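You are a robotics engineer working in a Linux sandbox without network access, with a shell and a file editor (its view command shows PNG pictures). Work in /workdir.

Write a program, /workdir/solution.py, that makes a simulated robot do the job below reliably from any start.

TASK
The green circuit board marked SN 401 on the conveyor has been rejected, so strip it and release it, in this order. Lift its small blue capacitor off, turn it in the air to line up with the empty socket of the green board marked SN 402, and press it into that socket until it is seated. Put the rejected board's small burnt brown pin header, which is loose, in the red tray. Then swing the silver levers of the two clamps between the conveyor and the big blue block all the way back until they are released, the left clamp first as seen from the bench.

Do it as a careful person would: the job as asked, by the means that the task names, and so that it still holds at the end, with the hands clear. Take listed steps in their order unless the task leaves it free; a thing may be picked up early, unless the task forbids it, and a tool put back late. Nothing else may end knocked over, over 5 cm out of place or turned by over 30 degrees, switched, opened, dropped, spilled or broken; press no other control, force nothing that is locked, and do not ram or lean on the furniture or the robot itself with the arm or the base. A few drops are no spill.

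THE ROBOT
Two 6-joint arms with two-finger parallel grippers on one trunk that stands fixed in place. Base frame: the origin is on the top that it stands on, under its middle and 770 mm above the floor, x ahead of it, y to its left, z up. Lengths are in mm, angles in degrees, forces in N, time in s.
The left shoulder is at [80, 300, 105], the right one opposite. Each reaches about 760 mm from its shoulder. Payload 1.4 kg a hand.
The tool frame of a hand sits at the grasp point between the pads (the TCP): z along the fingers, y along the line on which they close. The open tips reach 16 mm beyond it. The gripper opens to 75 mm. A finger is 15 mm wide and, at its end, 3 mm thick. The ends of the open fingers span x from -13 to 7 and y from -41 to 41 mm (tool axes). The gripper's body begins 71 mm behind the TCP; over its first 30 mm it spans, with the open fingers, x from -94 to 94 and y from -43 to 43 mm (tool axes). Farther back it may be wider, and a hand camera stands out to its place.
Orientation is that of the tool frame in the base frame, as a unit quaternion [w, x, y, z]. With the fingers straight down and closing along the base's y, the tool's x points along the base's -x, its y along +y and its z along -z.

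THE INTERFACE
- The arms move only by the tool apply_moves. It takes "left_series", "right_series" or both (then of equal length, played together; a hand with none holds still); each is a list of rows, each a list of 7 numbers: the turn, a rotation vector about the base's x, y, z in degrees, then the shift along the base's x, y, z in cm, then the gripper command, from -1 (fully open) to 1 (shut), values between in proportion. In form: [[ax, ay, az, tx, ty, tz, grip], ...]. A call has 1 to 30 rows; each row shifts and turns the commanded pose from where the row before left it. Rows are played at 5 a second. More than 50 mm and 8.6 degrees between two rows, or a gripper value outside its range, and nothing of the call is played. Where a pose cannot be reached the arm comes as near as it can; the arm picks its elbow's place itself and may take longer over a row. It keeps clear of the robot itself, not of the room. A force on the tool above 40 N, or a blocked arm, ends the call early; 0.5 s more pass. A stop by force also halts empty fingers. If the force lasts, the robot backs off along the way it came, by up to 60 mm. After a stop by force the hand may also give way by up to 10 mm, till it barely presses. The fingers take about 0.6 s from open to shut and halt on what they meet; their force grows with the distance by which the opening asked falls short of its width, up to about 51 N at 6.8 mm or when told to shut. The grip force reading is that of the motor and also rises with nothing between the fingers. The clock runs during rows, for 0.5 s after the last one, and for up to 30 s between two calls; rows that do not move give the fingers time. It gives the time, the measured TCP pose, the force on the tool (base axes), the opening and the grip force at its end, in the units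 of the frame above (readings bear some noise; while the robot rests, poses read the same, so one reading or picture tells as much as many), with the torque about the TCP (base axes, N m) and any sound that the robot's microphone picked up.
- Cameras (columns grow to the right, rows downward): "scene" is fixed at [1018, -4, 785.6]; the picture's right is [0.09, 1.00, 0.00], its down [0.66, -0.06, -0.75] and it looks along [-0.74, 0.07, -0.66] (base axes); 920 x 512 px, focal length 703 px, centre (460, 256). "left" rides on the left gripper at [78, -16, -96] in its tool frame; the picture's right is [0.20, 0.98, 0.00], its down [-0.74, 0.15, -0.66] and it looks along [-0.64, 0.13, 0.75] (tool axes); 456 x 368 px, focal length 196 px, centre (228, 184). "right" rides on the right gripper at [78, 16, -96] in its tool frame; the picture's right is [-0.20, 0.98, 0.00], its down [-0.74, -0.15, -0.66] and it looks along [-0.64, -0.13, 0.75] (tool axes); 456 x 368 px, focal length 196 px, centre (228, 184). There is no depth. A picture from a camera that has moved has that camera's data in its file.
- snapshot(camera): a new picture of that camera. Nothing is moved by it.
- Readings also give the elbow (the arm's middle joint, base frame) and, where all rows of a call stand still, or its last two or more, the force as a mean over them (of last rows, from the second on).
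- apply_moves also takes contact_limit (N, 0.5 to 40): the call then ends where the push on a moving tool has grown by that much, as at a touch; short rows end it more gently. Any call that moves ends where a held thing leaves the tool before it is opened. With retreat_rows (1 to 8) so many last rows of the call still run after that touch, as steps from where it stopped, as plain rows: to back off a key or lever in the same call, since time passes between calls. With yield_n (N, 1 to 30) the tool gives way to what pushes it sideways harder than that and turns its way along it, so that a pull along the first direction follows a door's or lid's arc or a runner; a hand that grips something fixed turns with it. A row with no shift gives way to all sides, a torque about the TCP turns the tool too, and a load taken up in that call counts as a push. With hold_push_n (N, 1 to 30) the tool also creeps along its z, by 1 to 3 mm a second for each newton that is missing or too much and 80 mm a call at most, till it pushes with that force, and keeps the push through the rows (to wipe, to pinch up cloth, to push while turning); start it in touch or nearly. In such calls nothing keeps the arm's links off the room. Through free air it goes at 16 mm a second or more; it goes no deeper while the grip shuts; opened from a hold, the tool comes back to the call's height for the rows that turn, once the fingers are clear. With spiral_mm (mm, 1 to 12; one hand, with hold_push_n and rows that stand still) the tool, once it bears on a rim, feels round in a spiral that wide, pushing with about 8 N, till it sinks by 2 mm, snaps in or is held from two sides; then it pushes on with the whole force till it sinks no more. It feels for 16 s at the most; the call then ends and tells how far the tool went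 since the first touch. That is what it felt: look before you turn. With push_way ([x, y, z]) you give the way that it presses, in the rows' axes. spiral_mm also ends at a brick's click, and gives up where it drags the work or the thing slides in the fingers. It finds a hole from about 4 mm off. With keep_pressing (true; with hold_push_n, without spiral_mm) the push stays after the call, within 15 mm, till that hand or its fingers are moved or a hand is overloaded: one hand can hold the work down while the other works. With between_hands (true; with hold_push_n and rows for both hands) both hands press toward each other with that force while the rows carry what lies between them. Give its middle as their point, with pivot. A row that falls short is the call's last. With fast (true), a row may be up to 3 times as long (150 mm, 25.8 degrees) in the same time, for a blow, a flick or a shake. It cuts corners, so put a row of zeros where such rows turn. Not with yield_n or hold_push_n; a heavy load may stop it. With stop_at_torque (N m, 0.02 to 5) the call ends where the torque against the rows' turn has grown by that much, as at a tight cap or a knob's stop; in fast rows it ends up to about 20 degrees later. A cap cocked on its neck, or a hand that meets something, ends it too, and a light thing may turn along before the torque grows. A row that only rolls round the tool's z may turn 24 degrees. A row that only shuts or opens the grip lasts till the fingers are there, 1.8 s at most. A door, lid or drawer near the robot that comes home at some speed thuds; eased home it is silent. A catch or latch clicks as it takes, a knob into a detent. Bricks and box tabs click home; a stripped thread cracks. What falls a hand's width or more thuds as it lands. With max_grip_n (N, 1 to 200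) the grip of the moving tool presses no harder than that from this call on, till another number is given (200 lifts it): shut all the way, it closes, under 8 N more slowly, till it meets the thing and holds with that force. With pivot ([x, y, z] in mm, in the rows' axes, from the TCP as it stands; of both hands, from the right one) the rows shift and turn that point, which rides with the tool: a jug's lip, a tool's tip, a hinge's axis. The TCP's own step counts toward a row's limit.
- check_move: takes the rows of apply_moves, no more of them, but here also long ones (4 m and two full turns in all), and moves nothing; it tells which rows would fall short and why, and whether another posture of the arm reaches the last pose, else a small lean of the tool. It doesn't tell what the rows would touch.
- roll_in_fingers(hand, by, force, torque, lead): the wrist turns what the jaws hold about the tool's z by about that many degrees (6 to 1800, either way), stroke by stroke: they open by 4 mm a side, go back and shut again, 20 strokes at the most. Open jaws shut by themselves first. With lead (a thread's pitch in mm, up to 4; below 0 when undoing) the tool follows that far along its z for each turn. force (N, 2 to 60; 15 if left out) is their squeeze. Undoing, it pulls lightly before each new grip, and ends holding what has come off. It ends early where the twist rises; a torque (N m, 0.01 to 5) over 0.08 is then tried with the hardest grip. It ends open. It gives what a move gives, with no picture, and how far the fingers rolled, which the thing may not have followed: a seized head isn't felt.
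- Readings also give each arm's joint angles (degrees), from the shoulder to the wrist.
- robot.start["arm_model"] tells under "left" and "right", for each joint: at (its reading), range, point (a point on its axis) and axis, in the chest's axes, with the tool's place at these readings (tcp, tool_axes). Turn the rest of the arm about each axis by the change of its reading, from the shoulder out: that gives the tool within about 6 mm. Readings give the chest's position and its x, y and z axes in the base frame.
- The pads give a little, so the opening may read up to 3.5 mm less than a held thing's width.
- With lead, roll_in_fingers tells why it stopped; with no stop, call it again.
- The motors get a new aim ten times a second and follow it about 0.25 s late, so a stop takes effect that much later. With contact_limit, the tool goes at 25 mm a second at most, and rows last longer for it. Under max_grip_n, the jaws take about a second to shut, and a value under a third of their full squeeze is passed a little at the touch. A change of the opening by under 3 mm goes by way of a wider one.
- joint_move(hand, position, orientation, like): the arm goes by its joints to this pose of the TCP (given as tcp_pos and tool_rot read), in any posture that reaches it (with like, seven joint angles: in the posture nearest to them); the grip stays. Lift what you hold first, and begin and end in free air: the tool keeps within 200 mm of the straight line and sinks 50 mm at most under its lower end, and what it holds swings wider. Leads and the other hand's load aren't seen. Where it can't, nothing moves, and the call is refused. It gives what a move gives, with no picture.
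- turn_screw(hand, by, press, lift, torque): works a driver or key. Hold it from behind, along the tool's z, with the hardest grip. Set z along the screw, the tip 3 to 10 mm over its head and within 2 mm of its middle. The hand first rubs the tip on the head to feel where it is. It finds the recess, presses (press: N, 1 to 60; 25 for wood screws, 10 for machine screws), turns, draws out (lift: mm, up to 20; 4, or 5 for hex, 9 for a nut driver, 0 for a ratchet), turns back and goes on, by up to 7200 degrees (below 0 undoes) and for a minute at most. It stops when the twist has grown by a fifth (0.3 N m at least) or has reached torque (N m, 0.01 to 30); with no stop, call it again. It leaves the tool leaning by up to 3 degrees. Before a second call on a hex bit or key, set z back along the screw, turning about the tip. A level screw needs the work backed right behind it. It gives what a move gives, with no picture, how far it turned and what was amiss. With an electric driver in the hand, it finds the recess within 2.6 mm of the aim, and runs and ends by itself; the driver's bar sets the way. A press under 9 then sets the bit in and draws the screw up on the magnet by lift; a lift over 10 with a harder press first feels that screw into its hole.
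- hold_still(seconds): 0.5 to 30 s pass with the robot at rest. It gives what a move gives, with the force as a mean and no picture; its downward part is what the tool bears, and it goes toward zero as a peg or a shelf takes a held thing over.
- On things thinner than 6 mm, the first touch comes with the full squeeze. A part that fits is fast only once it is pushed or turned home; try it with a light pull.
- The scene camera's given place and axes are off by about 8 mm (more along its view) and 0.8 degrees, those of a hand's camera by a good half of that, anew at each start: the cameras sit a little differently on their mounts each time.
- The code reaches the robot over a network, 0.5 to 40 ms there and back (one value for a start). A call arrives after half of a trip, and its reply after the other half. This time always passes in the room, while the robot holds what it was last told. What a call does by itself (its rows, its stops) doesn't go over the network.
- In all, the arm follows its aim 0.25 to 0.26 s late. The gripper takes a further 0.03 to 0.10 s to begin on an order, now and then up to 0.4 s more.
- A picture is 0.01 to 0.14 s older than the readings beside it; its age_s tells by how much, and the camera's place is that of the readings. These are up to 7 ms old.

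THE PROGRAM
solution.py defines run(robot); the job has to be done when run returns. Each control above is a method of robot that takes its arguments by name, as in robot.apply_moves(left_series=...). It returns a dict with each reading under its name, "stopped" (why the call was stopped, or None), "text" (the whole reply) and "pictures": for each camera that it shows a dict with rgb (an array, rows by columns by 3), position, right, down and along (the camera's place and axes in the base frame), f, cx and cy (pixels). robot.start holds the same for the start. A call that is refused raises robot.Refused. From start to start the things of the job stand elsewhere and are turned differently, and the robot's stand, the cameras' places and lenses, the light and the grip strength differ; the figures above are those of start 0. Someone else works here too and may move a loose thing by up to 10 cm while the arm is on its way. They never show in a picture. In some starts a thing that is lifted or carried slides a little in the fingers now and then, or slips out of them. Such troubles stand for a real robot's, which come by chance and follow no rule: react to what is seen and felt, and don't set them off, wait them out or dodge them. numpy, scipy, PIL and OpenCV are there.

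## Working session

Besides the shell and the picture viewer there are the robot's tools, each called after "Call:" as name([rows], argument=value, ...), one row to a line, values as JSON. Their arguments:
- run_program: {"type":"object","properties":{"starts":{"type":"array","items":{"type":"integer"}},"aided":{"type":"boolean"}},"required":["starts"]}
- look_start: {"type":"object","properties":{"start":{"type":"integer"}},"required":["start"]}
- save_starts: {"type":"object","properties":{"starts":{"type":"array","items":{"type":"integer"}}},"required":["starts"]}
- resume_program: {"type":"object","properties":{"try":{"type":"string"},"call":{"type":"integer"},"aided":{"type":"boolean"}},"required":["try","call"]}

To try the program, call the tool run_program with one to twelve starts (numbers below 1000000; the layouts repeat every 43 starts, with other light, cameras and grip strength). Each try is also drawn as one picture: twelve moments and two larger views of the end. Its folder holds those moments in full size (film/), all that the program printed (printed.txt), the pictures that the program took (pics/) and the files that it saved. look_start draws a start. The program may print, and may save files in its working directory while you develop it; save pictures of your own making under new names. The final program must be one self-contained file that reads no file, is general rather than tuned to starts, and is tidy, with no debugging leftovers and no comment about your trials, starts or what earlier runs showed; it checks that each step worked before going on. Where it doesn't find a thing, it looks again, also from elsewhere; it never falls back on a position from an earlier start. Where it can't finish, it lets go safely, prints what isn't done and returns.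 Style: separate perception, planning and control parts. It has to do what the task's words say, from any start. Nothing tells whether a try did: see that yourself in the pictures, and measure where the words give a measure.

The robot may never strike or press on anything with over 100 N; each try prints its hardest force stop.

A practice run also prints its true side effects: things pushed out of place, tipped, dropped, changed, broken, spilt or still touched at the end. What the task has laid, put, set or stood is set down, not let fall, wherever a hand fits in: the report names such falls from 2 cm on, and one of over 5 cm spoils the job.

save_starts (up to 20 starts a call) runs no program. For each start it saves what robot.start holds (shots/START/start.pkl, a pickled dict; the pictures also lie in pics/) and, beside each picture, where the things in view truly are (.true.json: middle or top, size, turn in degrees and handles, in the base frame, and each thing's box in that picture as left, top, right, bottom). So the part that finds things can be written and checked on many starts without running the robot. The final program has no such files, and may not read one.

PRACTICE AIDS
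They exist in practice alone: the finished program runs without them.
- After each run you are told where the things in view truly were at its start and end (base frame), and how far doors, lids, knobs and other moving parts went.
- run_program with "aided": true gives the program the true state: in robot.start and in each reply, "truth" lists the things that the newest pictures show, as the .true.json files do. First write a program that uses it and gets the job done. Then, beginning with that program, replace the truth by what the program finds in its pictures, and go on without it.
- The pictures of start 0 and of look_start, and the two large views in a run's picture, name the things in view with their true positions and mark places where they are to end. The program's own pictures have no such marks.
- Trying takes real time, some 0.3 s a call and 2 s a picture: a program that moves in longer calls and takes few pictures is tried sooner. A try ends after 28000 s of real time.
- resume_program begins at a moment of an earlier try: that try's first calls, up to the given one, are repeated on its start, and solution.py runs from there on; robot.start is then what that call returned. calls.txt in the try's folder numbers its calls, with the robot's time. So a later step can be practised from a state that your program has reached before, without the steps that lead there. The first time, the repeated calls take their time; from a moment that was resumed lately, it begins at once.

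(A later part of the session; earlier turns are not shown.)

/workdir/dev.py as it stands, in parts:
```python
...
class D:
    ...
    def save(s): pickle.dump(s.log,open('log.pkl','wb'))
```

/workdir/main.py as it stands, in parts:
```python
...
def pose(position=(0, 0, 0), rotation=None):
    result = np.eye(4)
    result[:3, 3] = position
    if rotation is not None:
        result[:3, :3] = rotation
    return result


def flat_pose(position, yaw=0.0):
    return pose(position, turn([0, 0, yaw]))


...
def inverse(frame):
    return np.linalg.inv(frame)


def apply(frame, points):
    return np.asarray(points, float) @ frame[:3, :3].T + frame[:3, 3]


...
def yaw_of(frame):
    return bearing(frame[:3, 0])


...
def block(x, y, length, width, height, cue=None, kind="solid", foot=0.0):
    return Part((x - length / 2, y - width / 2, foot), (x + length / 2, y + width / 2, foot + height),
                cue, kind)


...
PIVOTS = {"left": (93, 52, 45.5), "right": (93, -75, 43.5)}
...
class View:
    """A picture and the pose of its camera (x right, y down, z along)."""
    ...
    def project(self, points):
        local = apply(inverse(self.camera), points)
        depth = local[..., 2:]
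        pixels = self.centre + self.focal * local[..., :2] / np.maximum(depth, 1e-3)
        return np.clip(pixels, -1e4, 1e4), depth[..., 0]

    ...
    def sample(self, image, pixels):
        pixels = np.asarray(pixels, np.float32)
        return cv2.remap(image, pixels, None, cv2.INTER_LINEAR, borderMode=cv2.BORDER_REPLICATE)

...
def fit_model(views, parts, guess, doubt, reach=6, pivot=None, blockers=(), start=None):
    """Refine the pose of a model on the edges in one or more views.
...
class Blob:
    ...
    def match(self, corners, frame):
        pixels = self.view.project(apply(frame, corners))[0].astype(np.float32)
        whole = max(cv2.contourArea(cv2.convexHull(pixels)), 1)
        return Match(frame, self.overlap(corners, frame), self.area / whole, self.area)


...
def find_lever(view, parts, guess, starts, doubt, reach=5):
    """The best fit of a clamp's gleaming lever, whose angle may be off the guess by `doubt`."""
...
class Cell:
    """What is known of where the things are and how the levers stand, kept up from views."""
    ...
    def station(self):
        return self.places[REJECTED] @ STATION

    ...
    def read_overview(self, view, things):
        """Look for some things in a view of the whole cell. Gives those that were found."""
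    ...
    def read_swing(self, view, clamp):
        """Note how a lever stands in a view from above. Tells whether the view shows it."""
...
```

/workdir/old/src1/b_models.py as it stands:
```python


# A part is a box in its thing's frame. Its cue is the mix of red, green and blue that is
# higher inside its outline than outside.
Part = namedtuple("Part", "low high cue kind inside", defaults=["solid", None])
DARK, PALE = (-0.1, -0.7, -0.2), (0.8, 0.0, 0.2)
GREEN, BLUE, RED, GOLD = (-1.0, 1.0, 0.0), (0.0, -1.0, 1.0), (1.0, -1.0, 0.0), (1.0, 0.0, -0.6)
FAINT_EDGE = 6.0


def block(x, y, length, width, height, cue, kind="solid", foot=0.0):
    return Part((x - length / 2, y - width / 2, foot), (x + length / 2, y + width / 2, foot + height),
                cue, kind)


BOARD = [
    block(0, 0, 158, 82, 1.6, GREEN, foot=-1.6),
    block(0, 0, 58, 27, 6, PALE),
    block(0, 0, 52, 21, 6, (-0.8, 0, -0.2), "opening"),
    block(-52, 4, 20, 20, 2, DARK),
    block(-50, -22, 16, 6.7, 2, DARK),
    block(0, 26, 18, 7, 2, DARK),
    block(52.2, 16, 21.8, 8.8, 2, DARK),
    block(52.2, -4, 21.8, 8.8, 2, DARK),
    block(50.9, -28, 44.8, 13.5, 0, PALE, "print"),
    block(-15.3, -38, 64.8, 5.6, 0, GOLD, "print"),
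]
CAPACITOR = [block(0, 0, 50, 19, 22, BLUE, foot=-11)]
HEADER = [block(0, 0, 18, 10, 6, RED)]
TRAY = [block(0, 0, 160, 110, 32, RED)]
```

View /tmp/c148.png

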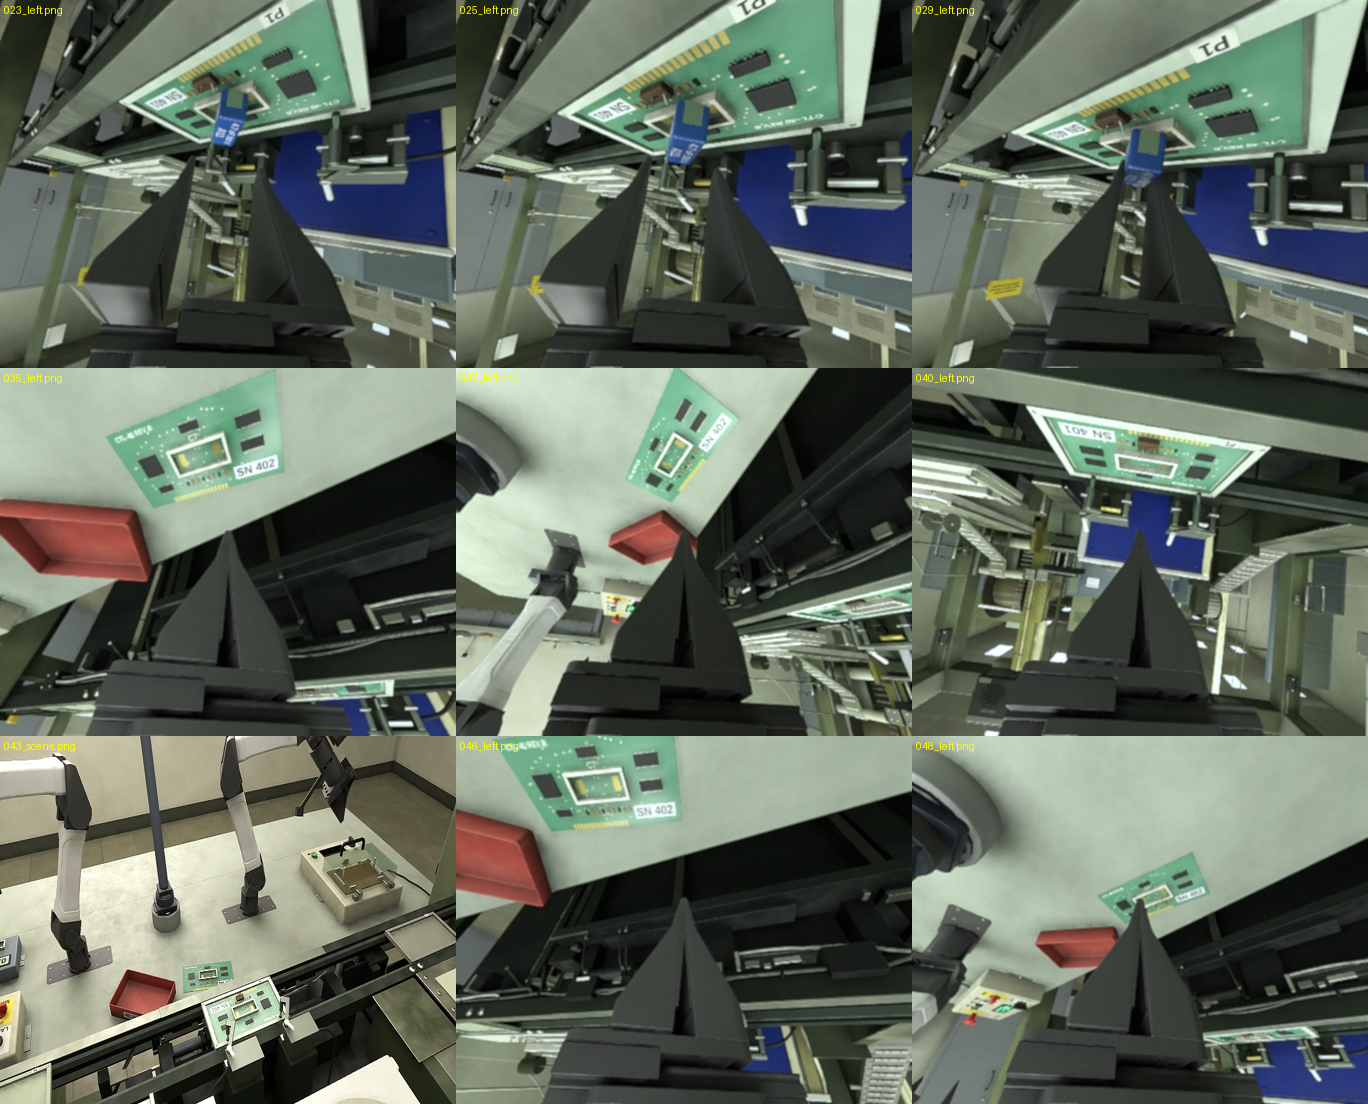

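View /workdir/runs/043_start148/film.png

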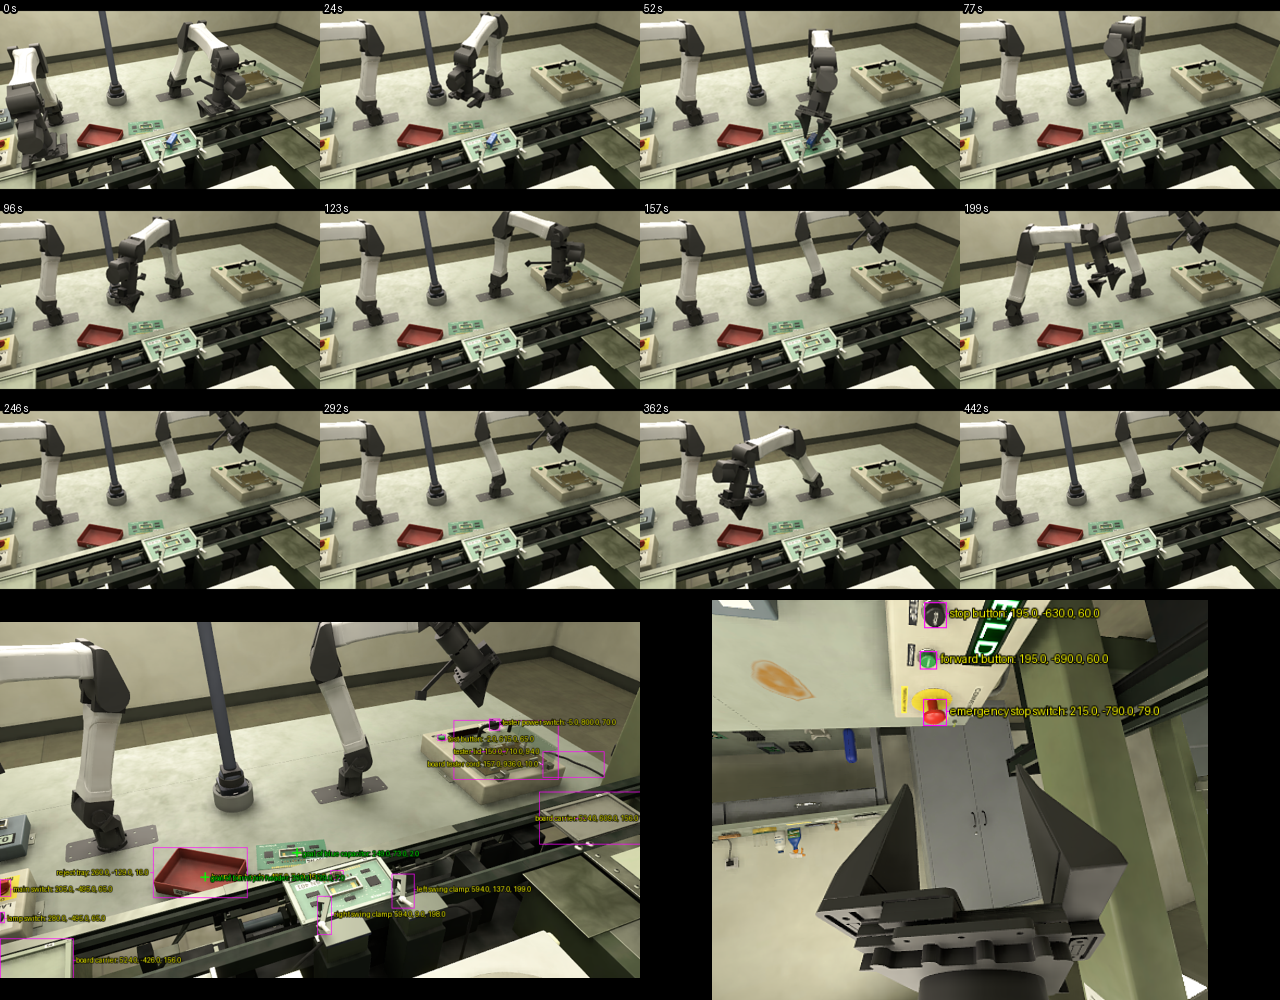

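```bash
cd /workdir && python3 - <<'E'
from PIL import Image, ImageDraw
import os
W=Image.new('RGB',(1280,590*2))
for i,s in enumerate((153,154)):
    W.paste(Image.open(f'runs/043_start{s}/film.png').convert('RGB').crop((0,0,1280,590)),(0,590*i))
W.save('/tmp/f.png')
E
for s in 153 154; do echo "== $s"; awk '{printf "%s:%s%s ", $1,$2,($4=="snapshot"?"*":"")}' runs/043_start$s/calls.txt | cut -d' ' -f80- ; echo; done; grep -n -A12 "def note_fall" src/g_cell.py
```

```text
== 153
80:152.3 81:154.7 82:157.3 83:157.3* 84:163.3 85:163.3* 86:171.3 87:172.2 88:172.2* 89:183.1 90:183.1* 91:187.3 92:189.5 93:189.5* 94:191.9 95:191.9* 96:194.7 97:195.5 98:196.4 99:203.0 100:204.1 101:204.8 102:205.5 103:206.3 104:207.0 105:207.7 106:208.5 107:209.2 108:209.9 109:210.7 110:211.4 111:212.1 112:214.0 113:215.4 114:218.1 115:223.1 116:223.1* 117:232.3 118:232.3* 119:236.3 120:238.4 121:238.4* 122:241.0 123:241.0* 124:244.1 125:244.8 126:245.6 127:246.3 128:249.0 129:254.0 130:254.0* 131:263.7 132:263.7* 133:268.2 134:270.3 135:270.3* 136:272.7 137:272.7* 138:275.5 139:276.2 140:277.0 141:277.9 142:283.7 143:284.4 144:285.1 145:285.9 146:286.6 147:287.3 148:288.1 149:288.8 150:289.5 151:290.2 152:292.0 153:292.7 154:295.4 155:300.4 156:300.4* 157:311.3 158:311.3* 159:315.2 160:317.4 161:317.4* 162:319.9 163:319.9* 164:322.9 165:323.6 166:324.3 167:325.2 168:326.2 169:328.9 170:333.9 171:333.9* 172:344.2 173:344.2* 174:348.5 175:350.7 176:350.7* 177:353.0 178:353.0* 179:355.8 180:356.5 181:357.2 182:358.2 183:363.9 184:364.7 185:365.4 186:366.1 187:366.9 188:367.6 189:368.3 190:369.1 191:369.8 192:370.5 193:372.2 194:373.2 195:375.9 196:380.9 197:380.9* 198:392.1 199:392.2* 200:395.4 201:397.5 202:397.5* 203:402.7 204:402.8* 205:407.6 206:412.8 207:412.8* 208:415.8 209:415.9* 210:418.6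 211:418.6* 212:421.6 213:421.6* 214:425.0 215:425.0* 216:428.8 217:431.4 218:431.4* 219:433.7 220:433.7* 221:436.4 222:437.3 223:442.6 224:443.4 225:444.1 226:444.8 227:445.6 228:446.3 229:447.0 230:448.8 231:450.1 232:452.8 233:458.0 234:458.0* 235:468.0 236:468.1* 237:473.0 238:476.4 239:476.4* 240:478.9 241:478.9* 242:481.7 243:482.4 244:483.3 245:485.3 246:486.2 247:487.1 248:487.8 249:488.7 250:490.4 251:491.6 252:494.4 253:499.5 254:499.5* 255:507.8 256:507.8* 257:510.9 258:514.2 259:514.2* 260:516.5 261:516.5* 262:519.3 263:520.2 264:522.2 265:522.9 266:523.6 267:524.4 268:525.1 269:525.8 270:527.6 271:528.5 272:531.2 273:536.4 274:536.4* 275:544.8 276:544.8* 277:548.3 278:551.7 279:551.7* 280:554.1 281:554.1* 282:556.8 283:557.8 284:559.7 285:560.4 286:561.2 287:561.9 288:562.6 289:563.4 290:564.1 291:566.0 292:567.0 293:569.8 294:574.9 295:574.9* 

== 154
80:181.1 81:181.2* 82:191.4 83:191.5* 84:196.6 85:198.8 86:198.8* 87:201.2 88:201.3* 89:204.0 90:205.2 91:211.8 92:212.9 93:213.7 94:214.4 95:215.2 96:216.0 97:216.7 98:217.5 99:218.2 100:219.0 101:219.8 102:220.5 103:221.3 104:223.2 105:224.2 106:226.9 107:231.9 108:232.0* 109:234.5* 110:244.6 111:244.6* 112:249.7 113:252.1 114:252.1* 115:254.7 116:254.7* 117:257.7 118:258.7 119:263.8 120:264.7 121:267.5 122:272.9 123:272.9* 124:283.9 125:283.9* 126:288.7 127:291.1 128:291.1* 129:293.7 130:293.7* 131:296.6 132:297.6 133:304.2 134:306.4 135:307.1 136:307.9 137:308.6 138:309.4 139:310.2 140:311.0 141:311.8 142:312.5 143:313.3 144:314.1 145:314.8 146:316.8 147:317.7 148:320.5 149:326.1 150:326.1* 

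44:    def note_fall(self, thing, position):
45-        """Expect a part straight below the place where it was lost."""
46-        self.places[thing] = flat_pose([*position[:2], self.level_under(position)]) @ thing.stances[0]
47-
48-    def blockers(self, *things):
49-        return [(thing.parts, self.places[thing]) for thing in things if thing in self.places]
50-
51-    def read_overview(self, view, things):
52-        """Look for some things in a view of the whole cell. Gives those that were found."""
53-        found = []
54-        for thing in things:
55-            if thing is REJECTED:
56-                place = self.overview_board(view, thing, (400, -450), (780, 450))
```

View /tmp/f.png

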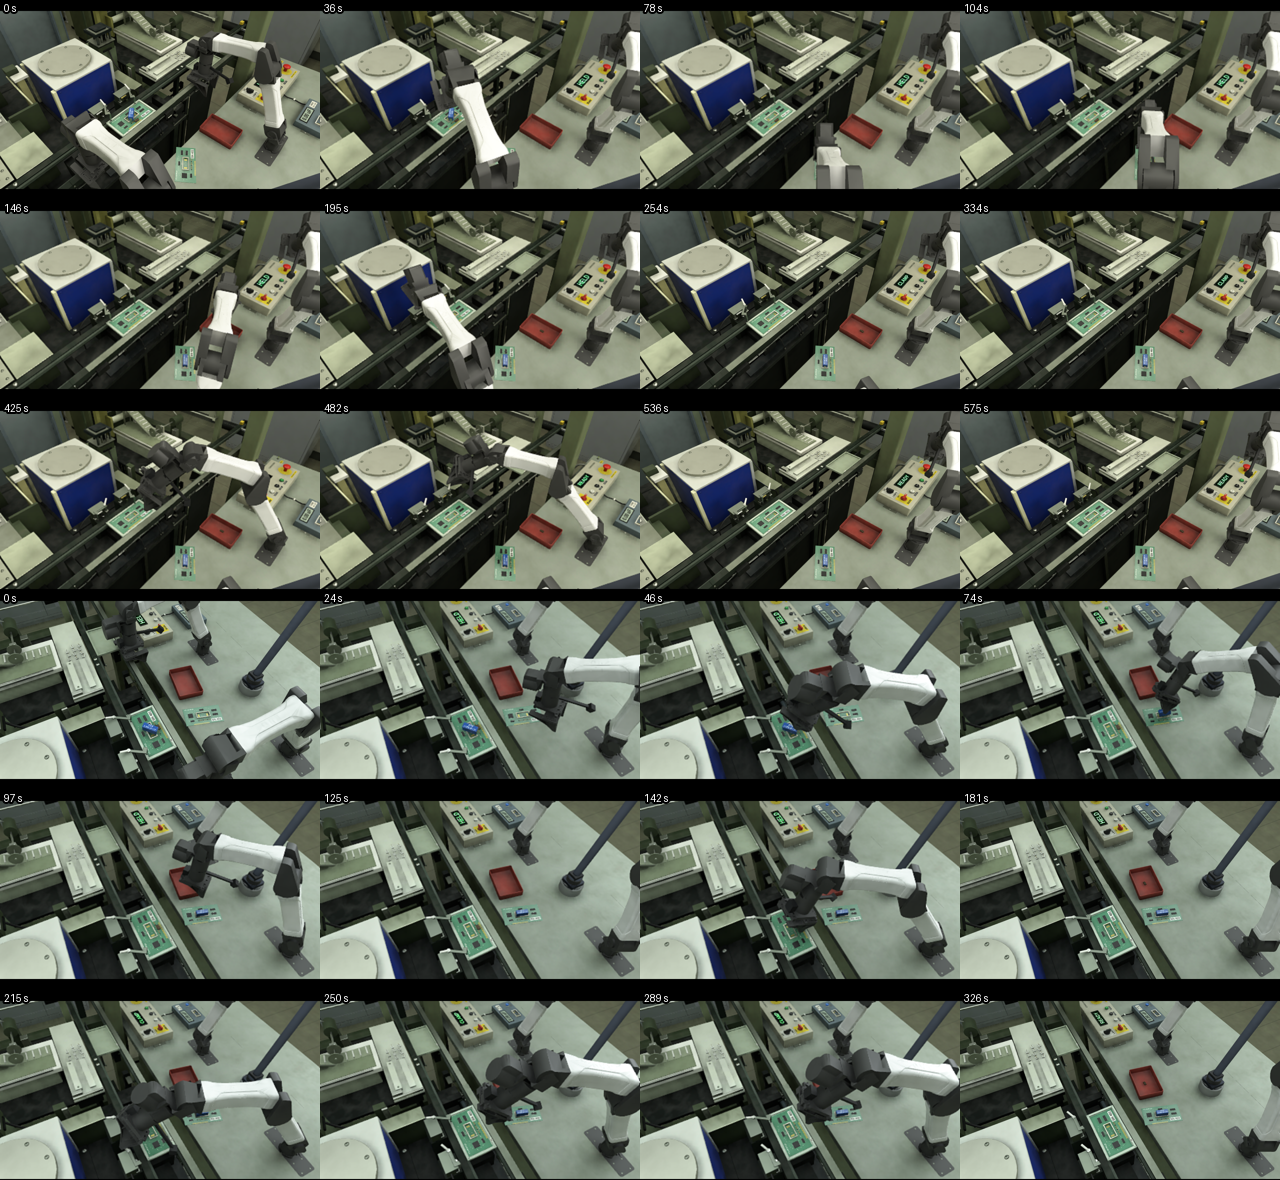

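```bash
cd /workdir && sed -n '/def lever(/,$p' src/g_cell.py | head -70; sed -n '/^def find_lever/,/^def [a-z_]*(/p' src/f_shapes.py | head -60; grep -n -B1 -A10 "^ROD\b\|^LEVER\b\|^CLAMP_ARM" src/b_models.py | head -40; ls runs/043_start153/pics | grep scene.png | sort -n | tr '\n' ' '; cat runs/043_start153/pics/004_scene.json | tr -d ' \n' | cut -c1-400
```

```text
    def lever(self, clamp, swing=None):
        return self.station @ flat_pose(self.pivots[clamp], self.swings[clamp] if swing is None else swing)

    def bearer(self, position):
        """The board or tray that lies under a position, if any."""
        for thing in (TRAY, SPARE, REJECTED):
            if thing in self.places:
                local = apply(inverse(self.places[thing]), position)
                if np.all(np.abs(local[:2]) < thing.parts[0].high[:2]) and local[2] > -20:
                    return thing
        return None

    def level_under(self, position):
        bearer = self.bearer(position)
        if bearer is None:
            beyond_bench = apply(inverse(self.station), position)[0] > BENCH_EDGE
            return CONVEYOR_HEIGHT if beyond_bench and position[2] > CONVEYOR_HEIGHT - 20 else 0.0
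        return self.places[bearer][2, 3] + (TRAY_FLOOR if bearer is TRAY else 0)

    def put(self, thing, place):
        """Note where a thing is; what lies on it goes with it."""
        if thing.colour and abs(wrap(yaw_of(place) - yaw_of(self.places.get(thing, place)))) > 90:
            place = place @ flat_pose((0, 0, 0), 180)
        for rider in (CAPACITOR, HEADER):
            if rider in self.places and self.bearer(self.places[rider][:3, 3]) is thing:
                self.places[rider] = place @ inverse(self.places[thing]) @ self.places[rider]
        self.places[thing] = place

    def note_fall(self, thing, position):
        """Expect a part straight below the place where it was lost."""
        self.places[thing] = flat_pose([*position[:2], self.level_under(position)]) @ thing.stances[0]

    def blockers(self, *things):
        return [(thing.parts, self.places[thing]) for thing in things if thing in self.places]

    def read_overview(self, view, things):
        """Look for some things in a view of the whole cell. Gives those that were found."""
        found = []
        for thing in things:
            if thing is REJECTED:
                place = self.overview_board(view, thing, (400, -450), (780, 450))
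            elif thing is SPARE:
                place = self.overview_board(view, thing, (-100, -600), (500, 600))
            else:
                place = self.find_loose(view, thing, np.array([300, 0, 0]), 650)
            if place is not None:
                self.put(thing, place)
                found.append(thing)
        return found

    @staticmethod
    def overview_board(view, board, low, high):
        """A board's pose between two corners in a view of the whole cell, or None."""
        height = LEVELS[board]
        fits = [fit_model([view], BOARD, guess, [10, 10, 8, 1, 1, 5], 4)
                for guess in board_guesses(view, height, low, high, YAWS[board])]
        best = max(fits, key=lambda fit: fit.support, default=None)
        if best is None or best.support < 0.45:
            return None
        middle = view.ground(view.project(best.pose[:3, 3])[0], height)
        return flat_pose(middle, yaw_of(best.pose))

    def find_board(self, view, board, near, pivot, radius):
        """A board's pose in a hand's view, whose camera may be off about a pivot, or None."""
        blockers = self.blockers(CAPACITOR, HEADER)
        if board in self.places:
            fit = fit_model([view], BOARD, self.places[board], [4, 4, 3, 1.5, 1.5, 1.5], 6, pivot, blockers)
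            if fit.support > min(0.6, 0.35 + 0.6 * view.steepness(fit.pose[:3, 3])) and fit.count > 80:
                return fit.pose
        if radius > 0 and view.steepness(near) > 0.3:
def find_lever(view, parts, guess, starts, doubt, reach=5):
    """The best fit of a clamp's gleaming lever, whose angle may be off the guess by `doubt`."""

    def merit(fit):
        pixels = view.project(apply(fit.pose, np.outer(np.linspace(8, 23, 8), ROD)))[0]
        gleam = view.sample(view.rgb, pixels[None]).min(-1)
        return fit.support * np.mean((gleam / 255) ** 2)

    doubts = [2, 2, 2, 0.5, 0.5, doubt]
    return max((fit_model([view], parts, guess, doubts, reach, start=start) for start in starts), key=merit)
103-CLAMPED = 58.0
104:ROD = turn([0, 0, -CLAMPED]) @ [0.87, 0, 0.49]
105:LEVER = [Part(5 * ROD, 24 * ROD, PALE, "rod", 3.4)]
106-# Seen from above, the clamp's L-shaped arm is paler than the rail and darker than the board.
107-LEVER_AND_ARM = LEVER + [block(x, y, length, width, 0, cue, "print", -2)
108-                         for x, y, length, width in ((0, 29, 7, 44), (-5.5, 48, 18, 11))
109-                         for cue in (PALE, DARK)]
000_scene.png 004_scene.png 079_scene.png 111_scene.png 143_scene.png 159_scene.png 188_scene.png 204_scene.png 232_scene.png 240_scene.png 272_scene.png 293_scene.png 314_scene.png 336_scene.png {"position":[28.3,448.8,840.7],"right":[-0.7444,-0.6678,0.0],"down":[-0.4657,0.5192,-0.7166],"along":[0.4785,-0.5334,-0.6975],"f":670.3,"cx":460.0,"cy":256.0,"age_s":0.033}
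```

```bash
cd /workdir && sed -n '/def read_lever(/,$p' src/g_cell.py; sed -n '/^class View/,/def project/p' src/c_fit.py src/b_models.py src/a_geometry.py | head -30
cat > t_swing.py <<'E'
import sys,json,os,numpy as np
from PIL import Image
import main as M
def load(p):
    d=json.load(open(p[:-4]+'.json'));d['rgb']=np.array(Image.open(p).convert('RGB'));return M.View(d)
def scenes(run):
    d=f'runs/{run}/pics/';return [d+n for n in sorted([n for n in os.listdir(d) if n.endswith('scene.png')],key=lambda n:int(n.split('_')[0]))]
if __name__=='__main__':
    for p in scenes(sys.argv[1])[1:]:
        v=load(p);c=M.Cell();c.read_overview(v,[M.REJECTED]);o=[]
        for k in ('left','right'):
            ok=c.read_swing(v,k);o.append('%s %.1f'%(ok,c.swings[k]))
        print(p[-13:],o)
E
python3 t_swing.py 043_start153
python3 -c "
from PIL import Image
d='runs/043_start153/pics/'
W=Image.new('RGB',(1400,500))
for i,n in enumerate(['111_scene.png','336_scene.png']):
    W.paste(Image.open(d+n).convert('RGB').crop((250,220,425,345)).resize((700,500),Image.LANCZOS),(700*i,0))
W.save('/tmp/l.png')"
```

```text
    def read_lever(self, view, clamp, swing_known):
        """Note where a lever is in a hand's view, and how it stands. Tells whether the view shows it."""
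        guess = self.station @ flat_pose(PIVOTS[clamp], self.swings[clamp])
        swings = [self.swings[clamp]] if swing_known else np.linspace(0, CLAMPED, 5)
        starts = [pose([0, y, z]) @ self.lever(clamp, swing)
                  for swing in swings for y, z in ((0, 0), (-7, 0), (7, 0), (0, -6), (0, 6))]
        fit = find_lever(view, LEVER, guess, starts, 0.5 if swing_known else 40)
        if fit.support < 0.6 or fit.count < 8:
            return swing_known and self.read_lever(view, clamp, False)
        lever = inverse(self.station) @ fit.pose
        self.pivots[clamp], self.swings[clamp] = lever[:3, 3], float(np.clip(yaw_of(lever), 0, CLAMPED))
        return True
class View:
    """A picture and the pose of its camera (x right, y down, z along)."""

    def __init__(self, picture):
        self.rgb = balance(np.asarray(picture["rgb"], np.float32))
        axes = np.array([picture["right"], picture["down"], picture["along"]], float).T
        self.camera = pose(picture["position"], Rotation.from_matrix(axes).as_matrix())
        self.focal = float(picture["f"])
        self.centre = np.array([picture["cx"], picture["cy"]], float) - 0.5
        self.usable = np.ones(self.rgb.shape[:2], np.uint8)

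    def project(self, points):
004_scene.png ['True 58.0', 'True 58.0']
079_scene.png ['True 58.0', 'True 58.0']
111_scene.png ['True 58.0', 'True 58.0']
143_scene.png ['True 7.6', 'True 58.0']
159_scene.png ['True 42.8', 'True 58.0']
188_scene.png ['True 7.7', 'True 58.0']
204_scene.png ['True 43.6', 'True 58.0']
232_scene.png ['True 7.6', 'True 58.0']
240_scene.png ['True 6.4', 'True 58.0']
272_scene.png ['True 7.5', 'True 8.6']
293_scene.png ['True 6.4', 'True 8.7']
314_scene.png ['True 7.6', 'True 8.7']
336_scene.png ['True 7.6', 'True 8.6']
```

View /tmp/l.png

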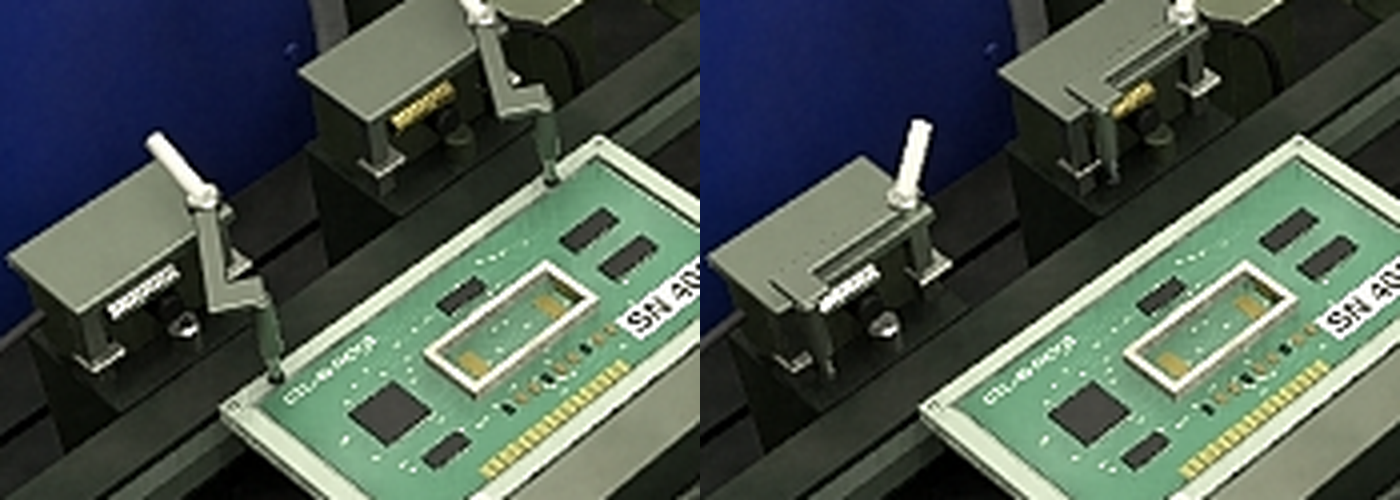

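```bash
cd /workdir; sed -n '/def read_swing(/,/def read_lever/p' src/g_cell.py; sed -n 95,109p src/b_models.py; sed -n '/^def fit_model/,$p' src/c_fit.py; nproc
```

```text
    def read_swing(self, view, clamp):
        """Note how a lever stands in a view from above. Tells whether the view shows it."""
        starts = [self.station @ flat_pose(PIVOTS[clamp], swing) for swing in np.linspace(0, CLAMPED, 7)]
        rough = find_lever(view, LEVER_AND_ARM, starts[3], starts, 90).pose
        turned = [rough @ flat_pose(15 * ROD, angle) @ pose(-15 * ROD) for angle in range(-16, 17, 4)]
        fit = find_lever(view, LEVER_AND_ARM, starts[3], turned, 90, 2)
        if fit.support < 0.22 or fit.count < 15:
            return False
        self.swings[clamp] = float(np.clip(yaw_of(inverse(self.station) @ fit.pose), 0, CLAMPED))
        return True

    def read_lever(self, view, clamp, swing_known):
       for end in (-1, 1))))

# The station's frame lies on the rejected board, with x pointing away from the bench. A clamp
# turns about its pivot there, from CLAMPED down to zero, which is released.
STATION = flat_pose((0, 0, 0), 90)
BENCH_EDGE = -170.0
CONVEYOR = Part((-82, -900, -400), (500, 900, 2))
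PIVOTS = {"left": (93, 52, 45.5), "right": (93, -75, 43.5)}
CLAMPED = 58.0
ROD = turn([0, 0, -CLAMPED]) @ [0.87, 0, 0.49]
LEVER = [Part(5 * ROD, 24 * ROD, PALE, "rod", 3.4)]
# Seen from above, the clamp's L-shaped arm is paler than the rail and darker than the board.
LEVER_AND_ARM = LEVER + [block(x, y, length, width, 0, cue, "print", -2)
                         for x, y, length, width in ((0, 29, 7, 44), (-5.5, 48, 18, 11))
                         for cue in (PALE, DARK)]
def fit_model(views, parts, guess, doubt, reach=6, pivot=None, blockers=(), start=None):
    """Refine the pose of a model on the edges in one or more views.

    `doubt` is how far the guess may be off: along x, y, z and about x, y, z at `pivot`.
    The result tells the share of the edge points that were met, and their number.
    """
    pivot = guess[:3, 3] if pivot is None else np.asarray(pivot, float)
    prior = np.diag(1 / np.asarray(doubt, float) ** 2)
    frame = guess if start is None else start
    widths = [reach / 1.5 ** k for k in range(1, 9) if reach / 1.5 ** k > 1.1] + [1.0, 0.8, 0.8]
    for width in widths:
        probed = [probe_edges(view, parts, frame, np.ceil(2.5 * width), blockers) for view in views]
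        probed = [probes for probes in probed if probes is not None]
        if not probed:
            return Fit(guess, 0.0, 0)
        for _ in range(4):
            terms = [edge_terms(probes, frame, pivot, width) for probes in probed]
            residual, weight, rates = (np.concatenate(term) for term in zip(*terms))
            weighted = rates.T * weight / (1.2 * width) ** 2
            moved = frame @ inverse(guess)
            drift = np.r_[apply(moved, pivot) - pivot, turn_of(moved)]
            step = np.linalg.solve(weighted @ rates + prior, weighted @ residual - prior @ drift)
            frame = pose(pivot + step[:3], turn(step[3:])) @ pose(-pivot) @ frame
    met = (weight > 0.5) & (np.abs(residual) < 0.7)
    return Fit(frame, float(met.mean()), int(met.sum()))
2
```

```bash
cd /workdir && cat > t_swing2.py <<'E'
import sys,glob,pickle,os,numpy as np
from multiprocessing import Pool
import main as M
from t_swing import load,scenes
runs=[os.path.basename(r) for r in sorted(glob.glob('runs/03[2-8]_*')+glob.glob('runs/04[23]_*')) if 'All steps are done' in open(r+'/printed.txt').read()]
def prep(run):
    s=scenes(run);out=[]
    for p,t in ((s[1],58),(s[-1],0)):
        v=load(p);c=M.Cell()
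        if c.read_overview(v,[M.REJECTED]): out.append((run,p,t,c.places[M.REJECTED]))
    return out
if __name__=='__main__':
    with Pool(4) as P: D=sum(P.map(prep,runs),[])
    pickle.dump(D,open('swing_set.pkl','wb'));print(len(runs),len(D))
    for run,p,t,place in D:
        if t: continue
        v=load(p);c=M.Cell();c.places[M.REJECTED]=place;o=[]
        for k in ('left','right'):
            ok=c.read_swing(v,k);o.append(round(c.swings[k],1) if ok else None)
        if any(x is None or x>1.5 for x in o): print(run,o,v.camera[:3,3].round())
E
OMP_NUM_THREADS=1 timeout 570 python3 t_swing2.py
```

```text
57 114
032_start12 [1.8, 1.7] [814. 435. 854.]
034_start36 [1.3, 1.6] [729. 355. 902.]
034_start37 [1.7, 1.6] [1058. -101.  766.]
035_start83 [9.6, 9.7] [144. 409. 908.]
036_start89 [4.0, 3.8] [ 75. 463. 877.]
037_start103 [2.1, 1.3] [1129. -204.  710.]
037_start94 [1.0, 1.6] [1014.  -89.  813.]
038_start76 [1.9, 2.3] [772. 382. 936.]
038_start78 [1.6, 1.6] [861. 240. 934.]
038_start80 [0.6, 1.6] [1009. -234.  787.]
043_start150 [6.1, 5.7] [ 543. -467.  929.]
043_start153 [7.6, 8.6] [ 28. 449. 841.]
```

```bash
cd /workdir && cat > t_swing3.py <<'E'
import sys,pickle,numpy as np,cv2
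import main as M
from t_swing import load
D=pickle.load(open('swing_set.pkl','rb'))
def fit(v,c,k):
    keep={};f=M.find_lever
    def g(*a): keep['f']=f(*a);return keep['f']
    M.find_lever=g
    try: ok=c.read_swing(v,k)
    finally: M.find_lever=f
    return keep['f']
if __name__=='__main__':
    tiles=[]
    for name,tt in [('035_start83',0),('043_start153',0),('043_start150',0),('034_start37',0),('035_start83',58),('043_start153',58),('043_start150',58),('034_start37',58)]:
        run,p,t,place=[d for d in D if d[0]==name and d[2]==tt][0]
        v=load(p);c=M.Cell();c.places[M.REJECTED]=place;f=fit(v,c,'left')
        mid=v.project(M.apply(f.pose,[[0,18,0]]))[0][0];x0,y0=(mid-[44,44]).astype(int);Z=4
        im=cv2.resize(cv2.imread(p)[y0:y0+88,x0:x0+88],None,fx=Z,fy=Z,interpolation=cv2.INTER_CUBIC)
        for part in M.LEVER_AND_ARM:
            pts=np.array([part.low,part.high]) if part.kind=='rod' else np.array([[part.low[0],part.low[1],part.low[2]],[part.high[0],part.low[1],part.low[2]],part.high,[part.low[0],part.high[1],part.low[2]]])
            px=(v.project(M.apply(f.pose,pts))[0]-[x0,y0]+.5)*Z
            cv2.polylines(im,[px.astype(np.int32)],True,(0,0,255),1)
        l=M.inverse(c.station)@f.pose
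        cv2.putText(im,'%.1f %s %.2f'%(M.yaw_of(l),(l[:3,3]-M.PIVOTS['left']).round(),f.support),(3,15),0,.5,(0,255,255),1);tiles.append(im)
    cv2.imwrite('/tmp/o.png',np.vstack([np.hstack(tiles[:4]),np.hstack(tiles[4:])]))
E
python3 t_swing3.py
```

```text
(no output)
```

View /tmp/o.png

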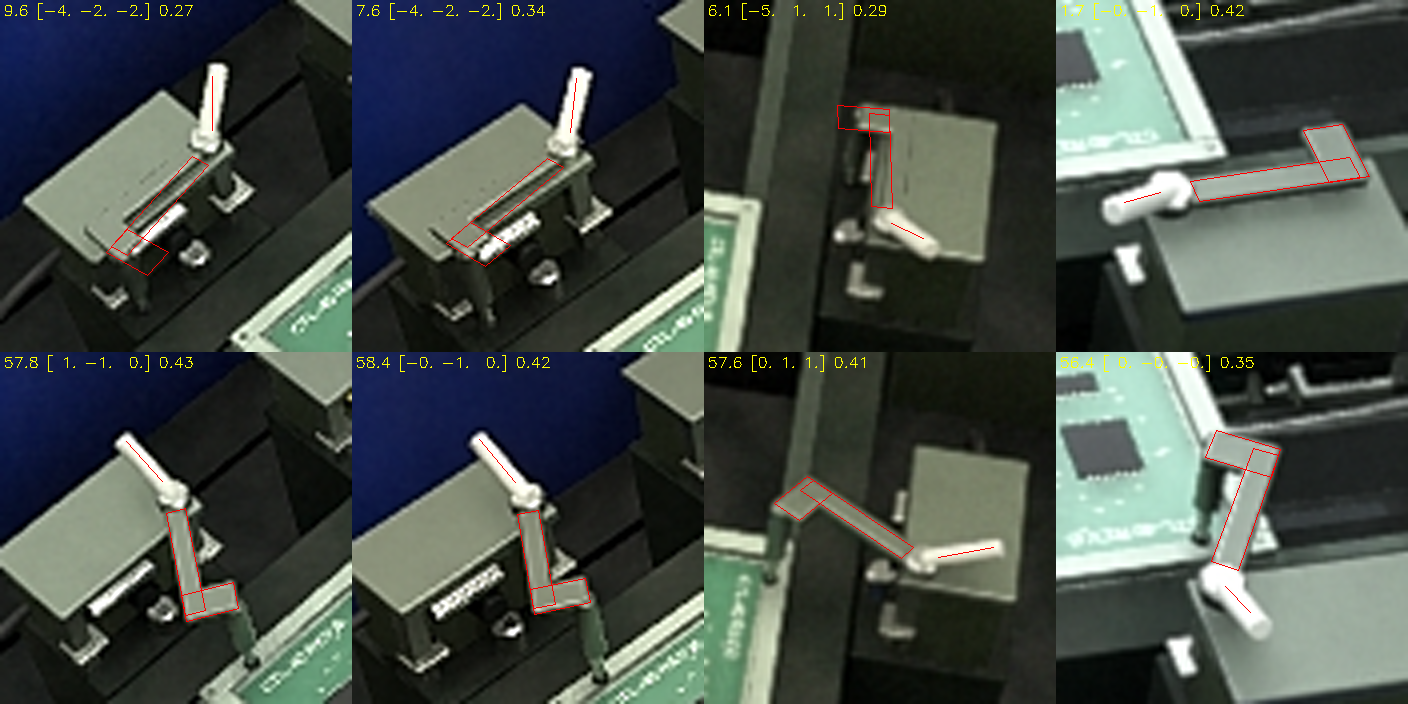

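```bash
cd /workdir && cat > t_swing4.py <<'E'
import sys,pickle,numpy as np
from multiprocessing import Pool
import main as M
from t_swing import load
from t_swing3 import fit
D=pickle.load(open('swing_set.pkl','rb'))
def one(run):
    out=[];anch={}
    for _,p,t,place in [d for d in D if d[0]==run]:
        v=load(p);c=M.Cell();c.places[M.REJECTED]=place
        for k in ('left','right'):
            f=fit(v,c,k);yaw=lambda f:M.yaw_of(M.inverse(c.station)@f.pose)
            if t: anch[k]=f.pose
            guess=c.station@M.flat_pose(M.PIVOTS[k],29)
            turned=[f.pose@M.flat_pose(15*M.ROD,a)@M.pose(-15*M.ROD) for a in (-8,0,8)]
            a=M.find_lever(v,M.LEVER,guess,turned,90,2)
            starts=[anch[k]@M.flat_pose((0,0,0),s-58) for s in np.linspace(0,58,7)]
            res=[yaw(f)-t,yaw(a)-t]
            for parts in (M.LEVER,M.LEVER_AND_ARM):
                b=max((M.fit_model([v],parts,starts[3],[.05,.05,.05,.05,.05,90],3,start=s) for s in starts),key=lambda q:q.support*np.mean((v.sample(v.rgb,v.project(M.apply(q.pose,np.outer(np.linspace(8,23,8),M.ROD)))[0][None]).min(-1)/255)**2))
                res.append(yaw(b)-t)
            out.append((run,k,t,res,a.support,a.count))
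    return out
if __name__=='__main__':
    with Pool(2) as P: R=sum(P.map(one,sorted({d[0] for d in D})),[])
    pickle.dump(R,open('swing_res.pkl','wb'))
    np.set_printoptions(precision=1,suppress=True)
    print('columns: now, rod free, rod anchored, rod+arm anchored')
    for t in (58,0):
        E=np.array([r[3] for r in R if r[2]==t]);print(t,'mean',E.mean(0),'sd',E.std(0),'min',E.min(0),'max',E.max(0),'n>2.5',(E>2.5).sum(0),len(E))
    for r in R:
        if r[2]==0 and max(r[3])>3.5: print(r[0],r[1],np.array(r[3]))
E
OMP_NUM_THREADS=1 timeout 570 python3 t_swing4.py | head -40
```

```text
columns: now, rod free, rod anchored, rod+arm anchored
58 mean [-0.  -1.2 -1.2  0.1] sd [1.2 2.7 7.5 1. ] min [ -8.1  -8.9 -77.9  -3.3] max [6.6 6.3 3.5 6.2] n>2.5 [1 9 2 1] 114
0 mean [ 1.3 -0.7 -0.7  1.6] sd [1.8 4.  4.3 1.9] min [ -0.9 -30.1 -15.4  -8.6] max [ 9.7  4.9 16.4 10.9] n>2.5 [ 8 14 23 15] 114
032_start10 left [0.6 1.4 7.  0.7]
033_start21 left [1.3 2.1 3.9 0.8]
033_start22 left [-0.5  4.  -2.8  0.1]
033_start22 right [ 1.1  1.9  9.4 -0.5]
034_start37 left [1.7 0.7 8.7 0.2]
034_start37 right [1.6 4.9 8.4 0.6]
035_start83 left [ 9.6 -4.2 -5.1  1.1]
035_start83 right [ 9.7 -4.5 -3.8  1.2]
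035_start86 left [1.2 1.4 4.5 0.6]
036_start88 left [0.9 4.1 2.7 0.6]
036_start88 right [0.8 2.2 3.8 0.1]
036_start89 left [ 4.  -1.7 -3.5  7.3]
036_start89 right [ 3.8 -4.1 -3.2  6.3]
036_start93 left [ 0.5 -3.9 16.4 -1.8]
037_start101 left [  0.9 -30.1 -15.4   4.4]
037_start101 right [ 1.2 -7.9 -9.4  3.9]
037_start103 left [ 2.1 -2.4  9.1  1.3]
037_start103 right [ 1.3 -0.4  8.   1.2]
038_start61 left [1.  1.2 4.6 0.5]
038_start73 left [0.8 4.2 2.5 0.8]
043_start149 left [ 0.6  4.5  4.3 -0.1]
043_start149 right [1.1 2.6 5.  0.3]
043_start150 left [ 6.1 -4.1 -5.9  0.5]
043_start150 right [ 5.7 -4.4 -7.2  1. ]
043_start153 left [ 7.6 -4.3 -6.2 10.9]
043_start153 right [ 8.6 -4.4 -5.9 10.2]
043_start155 left [ 0.4  3.3  4.  -0.4]
043_start155 right [0.6 3.1 4.9 0.1]
```

```bash
cd /workdir && python3 - <<'E'
import glob,re
after=[];multi=[]
for f in sorted(glob.glob('runs/03[0-5]_*/events.txt')):
    L=open(f).read().split('\n');pend=None;n={}
    for l in L:
        m=re.search(r'swing_lever \w (left|right)',l)
        if m: pend=m.group(1);n[pend]=n.get(pend,0)+1;continue
        m=re.search(r' lever (left|right) v\d+ (\w+) \S+ n\d+ (\S+) \[.*\] \[(.*)\]',l)
        if m and pend==m.group(1) and re.match(r'\s*[\d.]+ {1,2}lever',l):
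            after.append((f[5:16],pend,n[pend],m.group(3),m.group(4)));pend=None
print(len(after),'readings after a swing; those with read>2.4 or true>1:')
for a in after:
    if float(a[3])>2.4 or (a[4] and float(a[4])>1): print(a)
E
grep -h "pull" runs/03[2-5]_*/events.txt | awk '{print $3}' | sort -n | tail -3 | tr '\n' ' '; echo; python3 - <<'E'
import glob,re
last=[]
for f in sorted(glob.glob('/workdir/runs/03[2-5]_*/events.txt')):
    L=open(f).read().split('\n')
    for a,b in zip(L,L[1:]):
        if 'pull' in a and 'pull' not in b: last.append(int(a.split()[2]))
print('force at the last pull:',sorted(last))
E
```

```text
0 readings after a swing; those with read>2.4 or true>1:
31 32 34 
force at the last pull: [17, 21, 21, 21, 22, 22, 22, 23, 24, 24, 24, 24, 24, 25, 25, 25, 25, 25, 25, 25, 25, 26, 26, 26, 26, 26, 26, 26, 26, 26, 26, 26, 26, 27, 27, 27, 27, 27, 27, 28, 30, 31, 31, 32, 34]
```

```bash
cd /workdir && python3 - <<'E'
import glob,re
after=[]
for f in sorted(glob.glob('runs/03[0-5]_*/events.txt')):
    L=open(f).read().split('\n');pend=None;n={};inside=False
    for i,l in enumerate(L):
        m=re.search(r'swing_lever \w (left|right)',l)
        if m: pend=m.group(1);n[pend]=n.get(pend,0)+1;skip=1;continue
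        m=re.search(r' lever (left|right) v\d+ (\w+) \S+ n\d+ (\S+) \[.*\] \[(.*)\]',l)
        if m and pend==m.group(1) and any('overview' in x or 'pull' in x for x in L[i-1:i]):
            after.append((f[5:16],pend,n[pend],m.group(3),m.group(4)));pend=None
print(len(after),'readings after a swing; those with read>2.4 or true>1:')
for a in after:
    if float(a[3])>2.4 or (a[4] not in('','None') and float(a[4])>1): print(a)
E
grep -A22 "swing_lever" runs/035_start83/events.txt | grep -v "pull\| reg" | cut -c1-110 | head -24
```

```text
49 readings after a swing; those with read>2.4 or true>1:
('032_start18', 'left', 1, '10.0', '-0.0')
('035_start83', 'left', 1, '9.6', '-0.0')
('035_start83', 'right', 1, '9.7', '-0.0')
157.1   swing_lever l left left t52 [-12.2 -12.2]
159.3    lever left v28 True 0.94 n15 57.4 [ 0.1  1.7 -0.9] [58.0]
162.7    settled [0.5 0.5 1.8]
163.6    shut 5.9
189.3   lever left v29 True 0.27 n25 9.6 [ 0.1  1.7 -0.9] [-0.0]
189.3   locate 401 l
189.3    prepare l
196.2    observe 401 v30 [528.9 125.1 156.1]/-89.1
200.4   lever left v31 True 1.00 n18 0.0 [ 0.2 -0.   0.6] [-0.0]
--
217.2   swing_lever l right left t58 [-23.8 -23.8]
219.5    lever right v35 True 1.00 n16 57.7 [ 0.2 -3.5  2.4] [58.0]
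222.9    settled [ 1.2 -0.6  2.8]
223.8    shut 5.5
250.3   lever right v36 True 0.32 n25 9.7 [ 0.2 -3.5  2.4] [-0.0]
250.3   locate 401 l
250.3    prepare l
257.4    observe 401 v37 [528.7 125.8 156.7]/-88.8
262.3   lever right v38 True 1.00 n18 0.0 [-0.3 -2.1  2.8] [-0.0]
```

```bash
cd /workdir && cat > t_swing5.py <<'E'
import sys,pickle,numpy as np
from multiprocessing import Pool
import main as M
from t_swing import load
from t_swing3 import fit
D=pickle.load(open('swing_set.pkl','rb'))
BASE=list(M.LEVER_AND_ARM);B=((0, 29, 7, 44), (-5.5, 48, 18, 11))
V={'now':BASE,'rod x3':BASE+M.LEVER*2}
for h in (3,4.5):
    S=[M.block(x,y,l,w,h,M.DARK,'solid',-2-h) for x,y,l,w in B]
    V['sides %g'%h]=BASE+S
    V['sides %g rodx2'%h]=BASE+S+M.LEVER
    V['pale top+sides %g'%h]=M.LEVER+[M.block(x,y,l,w,0,M.PALE,'print',-2) for x,y,l,w in B]+S
def one(d):
    run,p,t,place=d;v=load(p);c=M.Cell();c.places[M.REJECTED]=place;out=[]
    for k in ('left','right'):
        res=[];sup=[]
        for parts in V.values():
            M.LEVER_AND_ARM=parts;f=fit(v,c,k);res.append(M.yaw_of(M.inverse(c.station)@f.pose)-t);sup.append(f.support)
        out.append((run,k,t,res,sup))
    return out
if __name__=='__main__':
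    with Pool(2) as P: R=sum(P.map(one,D),[])
    pickle.dump(R,open('swing_res.pkl','wb'))
    for i,n in enumerate(V):
        o=''
        for t in (58,0):
            E=np.array([r[3][i] for r in R if r[2]==t]);o+=' | %d: mean %.1f sd %.1f min %.1f max %.1f n>2.5 %d sup>=%.2f'%(t,E.mean(),E.std(),E.min(),E.max(),(E>2.5).sum(),min(r[4][i] for r in R if r[2]==t))
        print(n.ljust(18),o)
E
OMP_NUM_THREADS=1 timeout 575 python3 t_swing5.py
```

```text
now                 | 58: mean -0.0 sd 1.2 min -8.1 max 6.6 n>2.5 1 sup>=0.26 | 0: mean 1.3 sd 1.8 min -0.9 max 9.7 n>2.5 8 sup>=0.27
rod x3              | 58: mean 0.2 sd 2.7 min -17.0 max 11.9 n>2.5 6 sup>=0.24 | 0: mean 1.3 sd 1.4 min -1.0 max 9.5 n>2.5 7 sup>=0.34
sides 3             | 58: mean -0.2 sd 6.7 min -56.5 max 12.6 n>2.5 12 sup>=0.21 | 0: mean 0.6 sd 2.9 min -6.8 max 17.6 n>2.5 9 sup>=0.15
sides 3 rodx2       | 58: mean -0.8 sd 6.9 min -56.4 max 15.2 n>2.5 7 sup>=0.18 | 0: mean 0.4 sd 2.2 min -7.1 max 10.2 n>2.5 7 sup>=0.22
pale top+sides 3    | 58: mean -0.4 sd 5.4 min -56.8 max 7.1 n>2.5 1 sup>=0.27 | 0: mean 0.7 sd 1.2 min -0.8 max 10.8 n>2.5 2 sup>=0.24
sides 4.5           | 58: mean 0.4 sd 3.9 min -27.0 max 11.8 n>2.5 9 sup>=0.20 | 0: mean 0.9 sd 2.1 min -2.1 max 16.9 n>2.5 7 sup>=0.17
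sides 4.5 rodx2     | 58: mean 0.7 sd 4.6 min -29.0 max 18.5 n>2.5 13 sup>=0.20 | 0: mean 1.0 sd 2.0 min -2.4 max 11.1 n>2.5 8 sup>=0.21
pale top+sides 4.5  | 58: mean -0.0 sd 0.7 min -4.3 max 1.3 n>2.5 0 sup>=0.25 | 0: mean 0.7 sd 1.2 min -0.9 max 10.7 n>2.5 2 sup>=0.25
```

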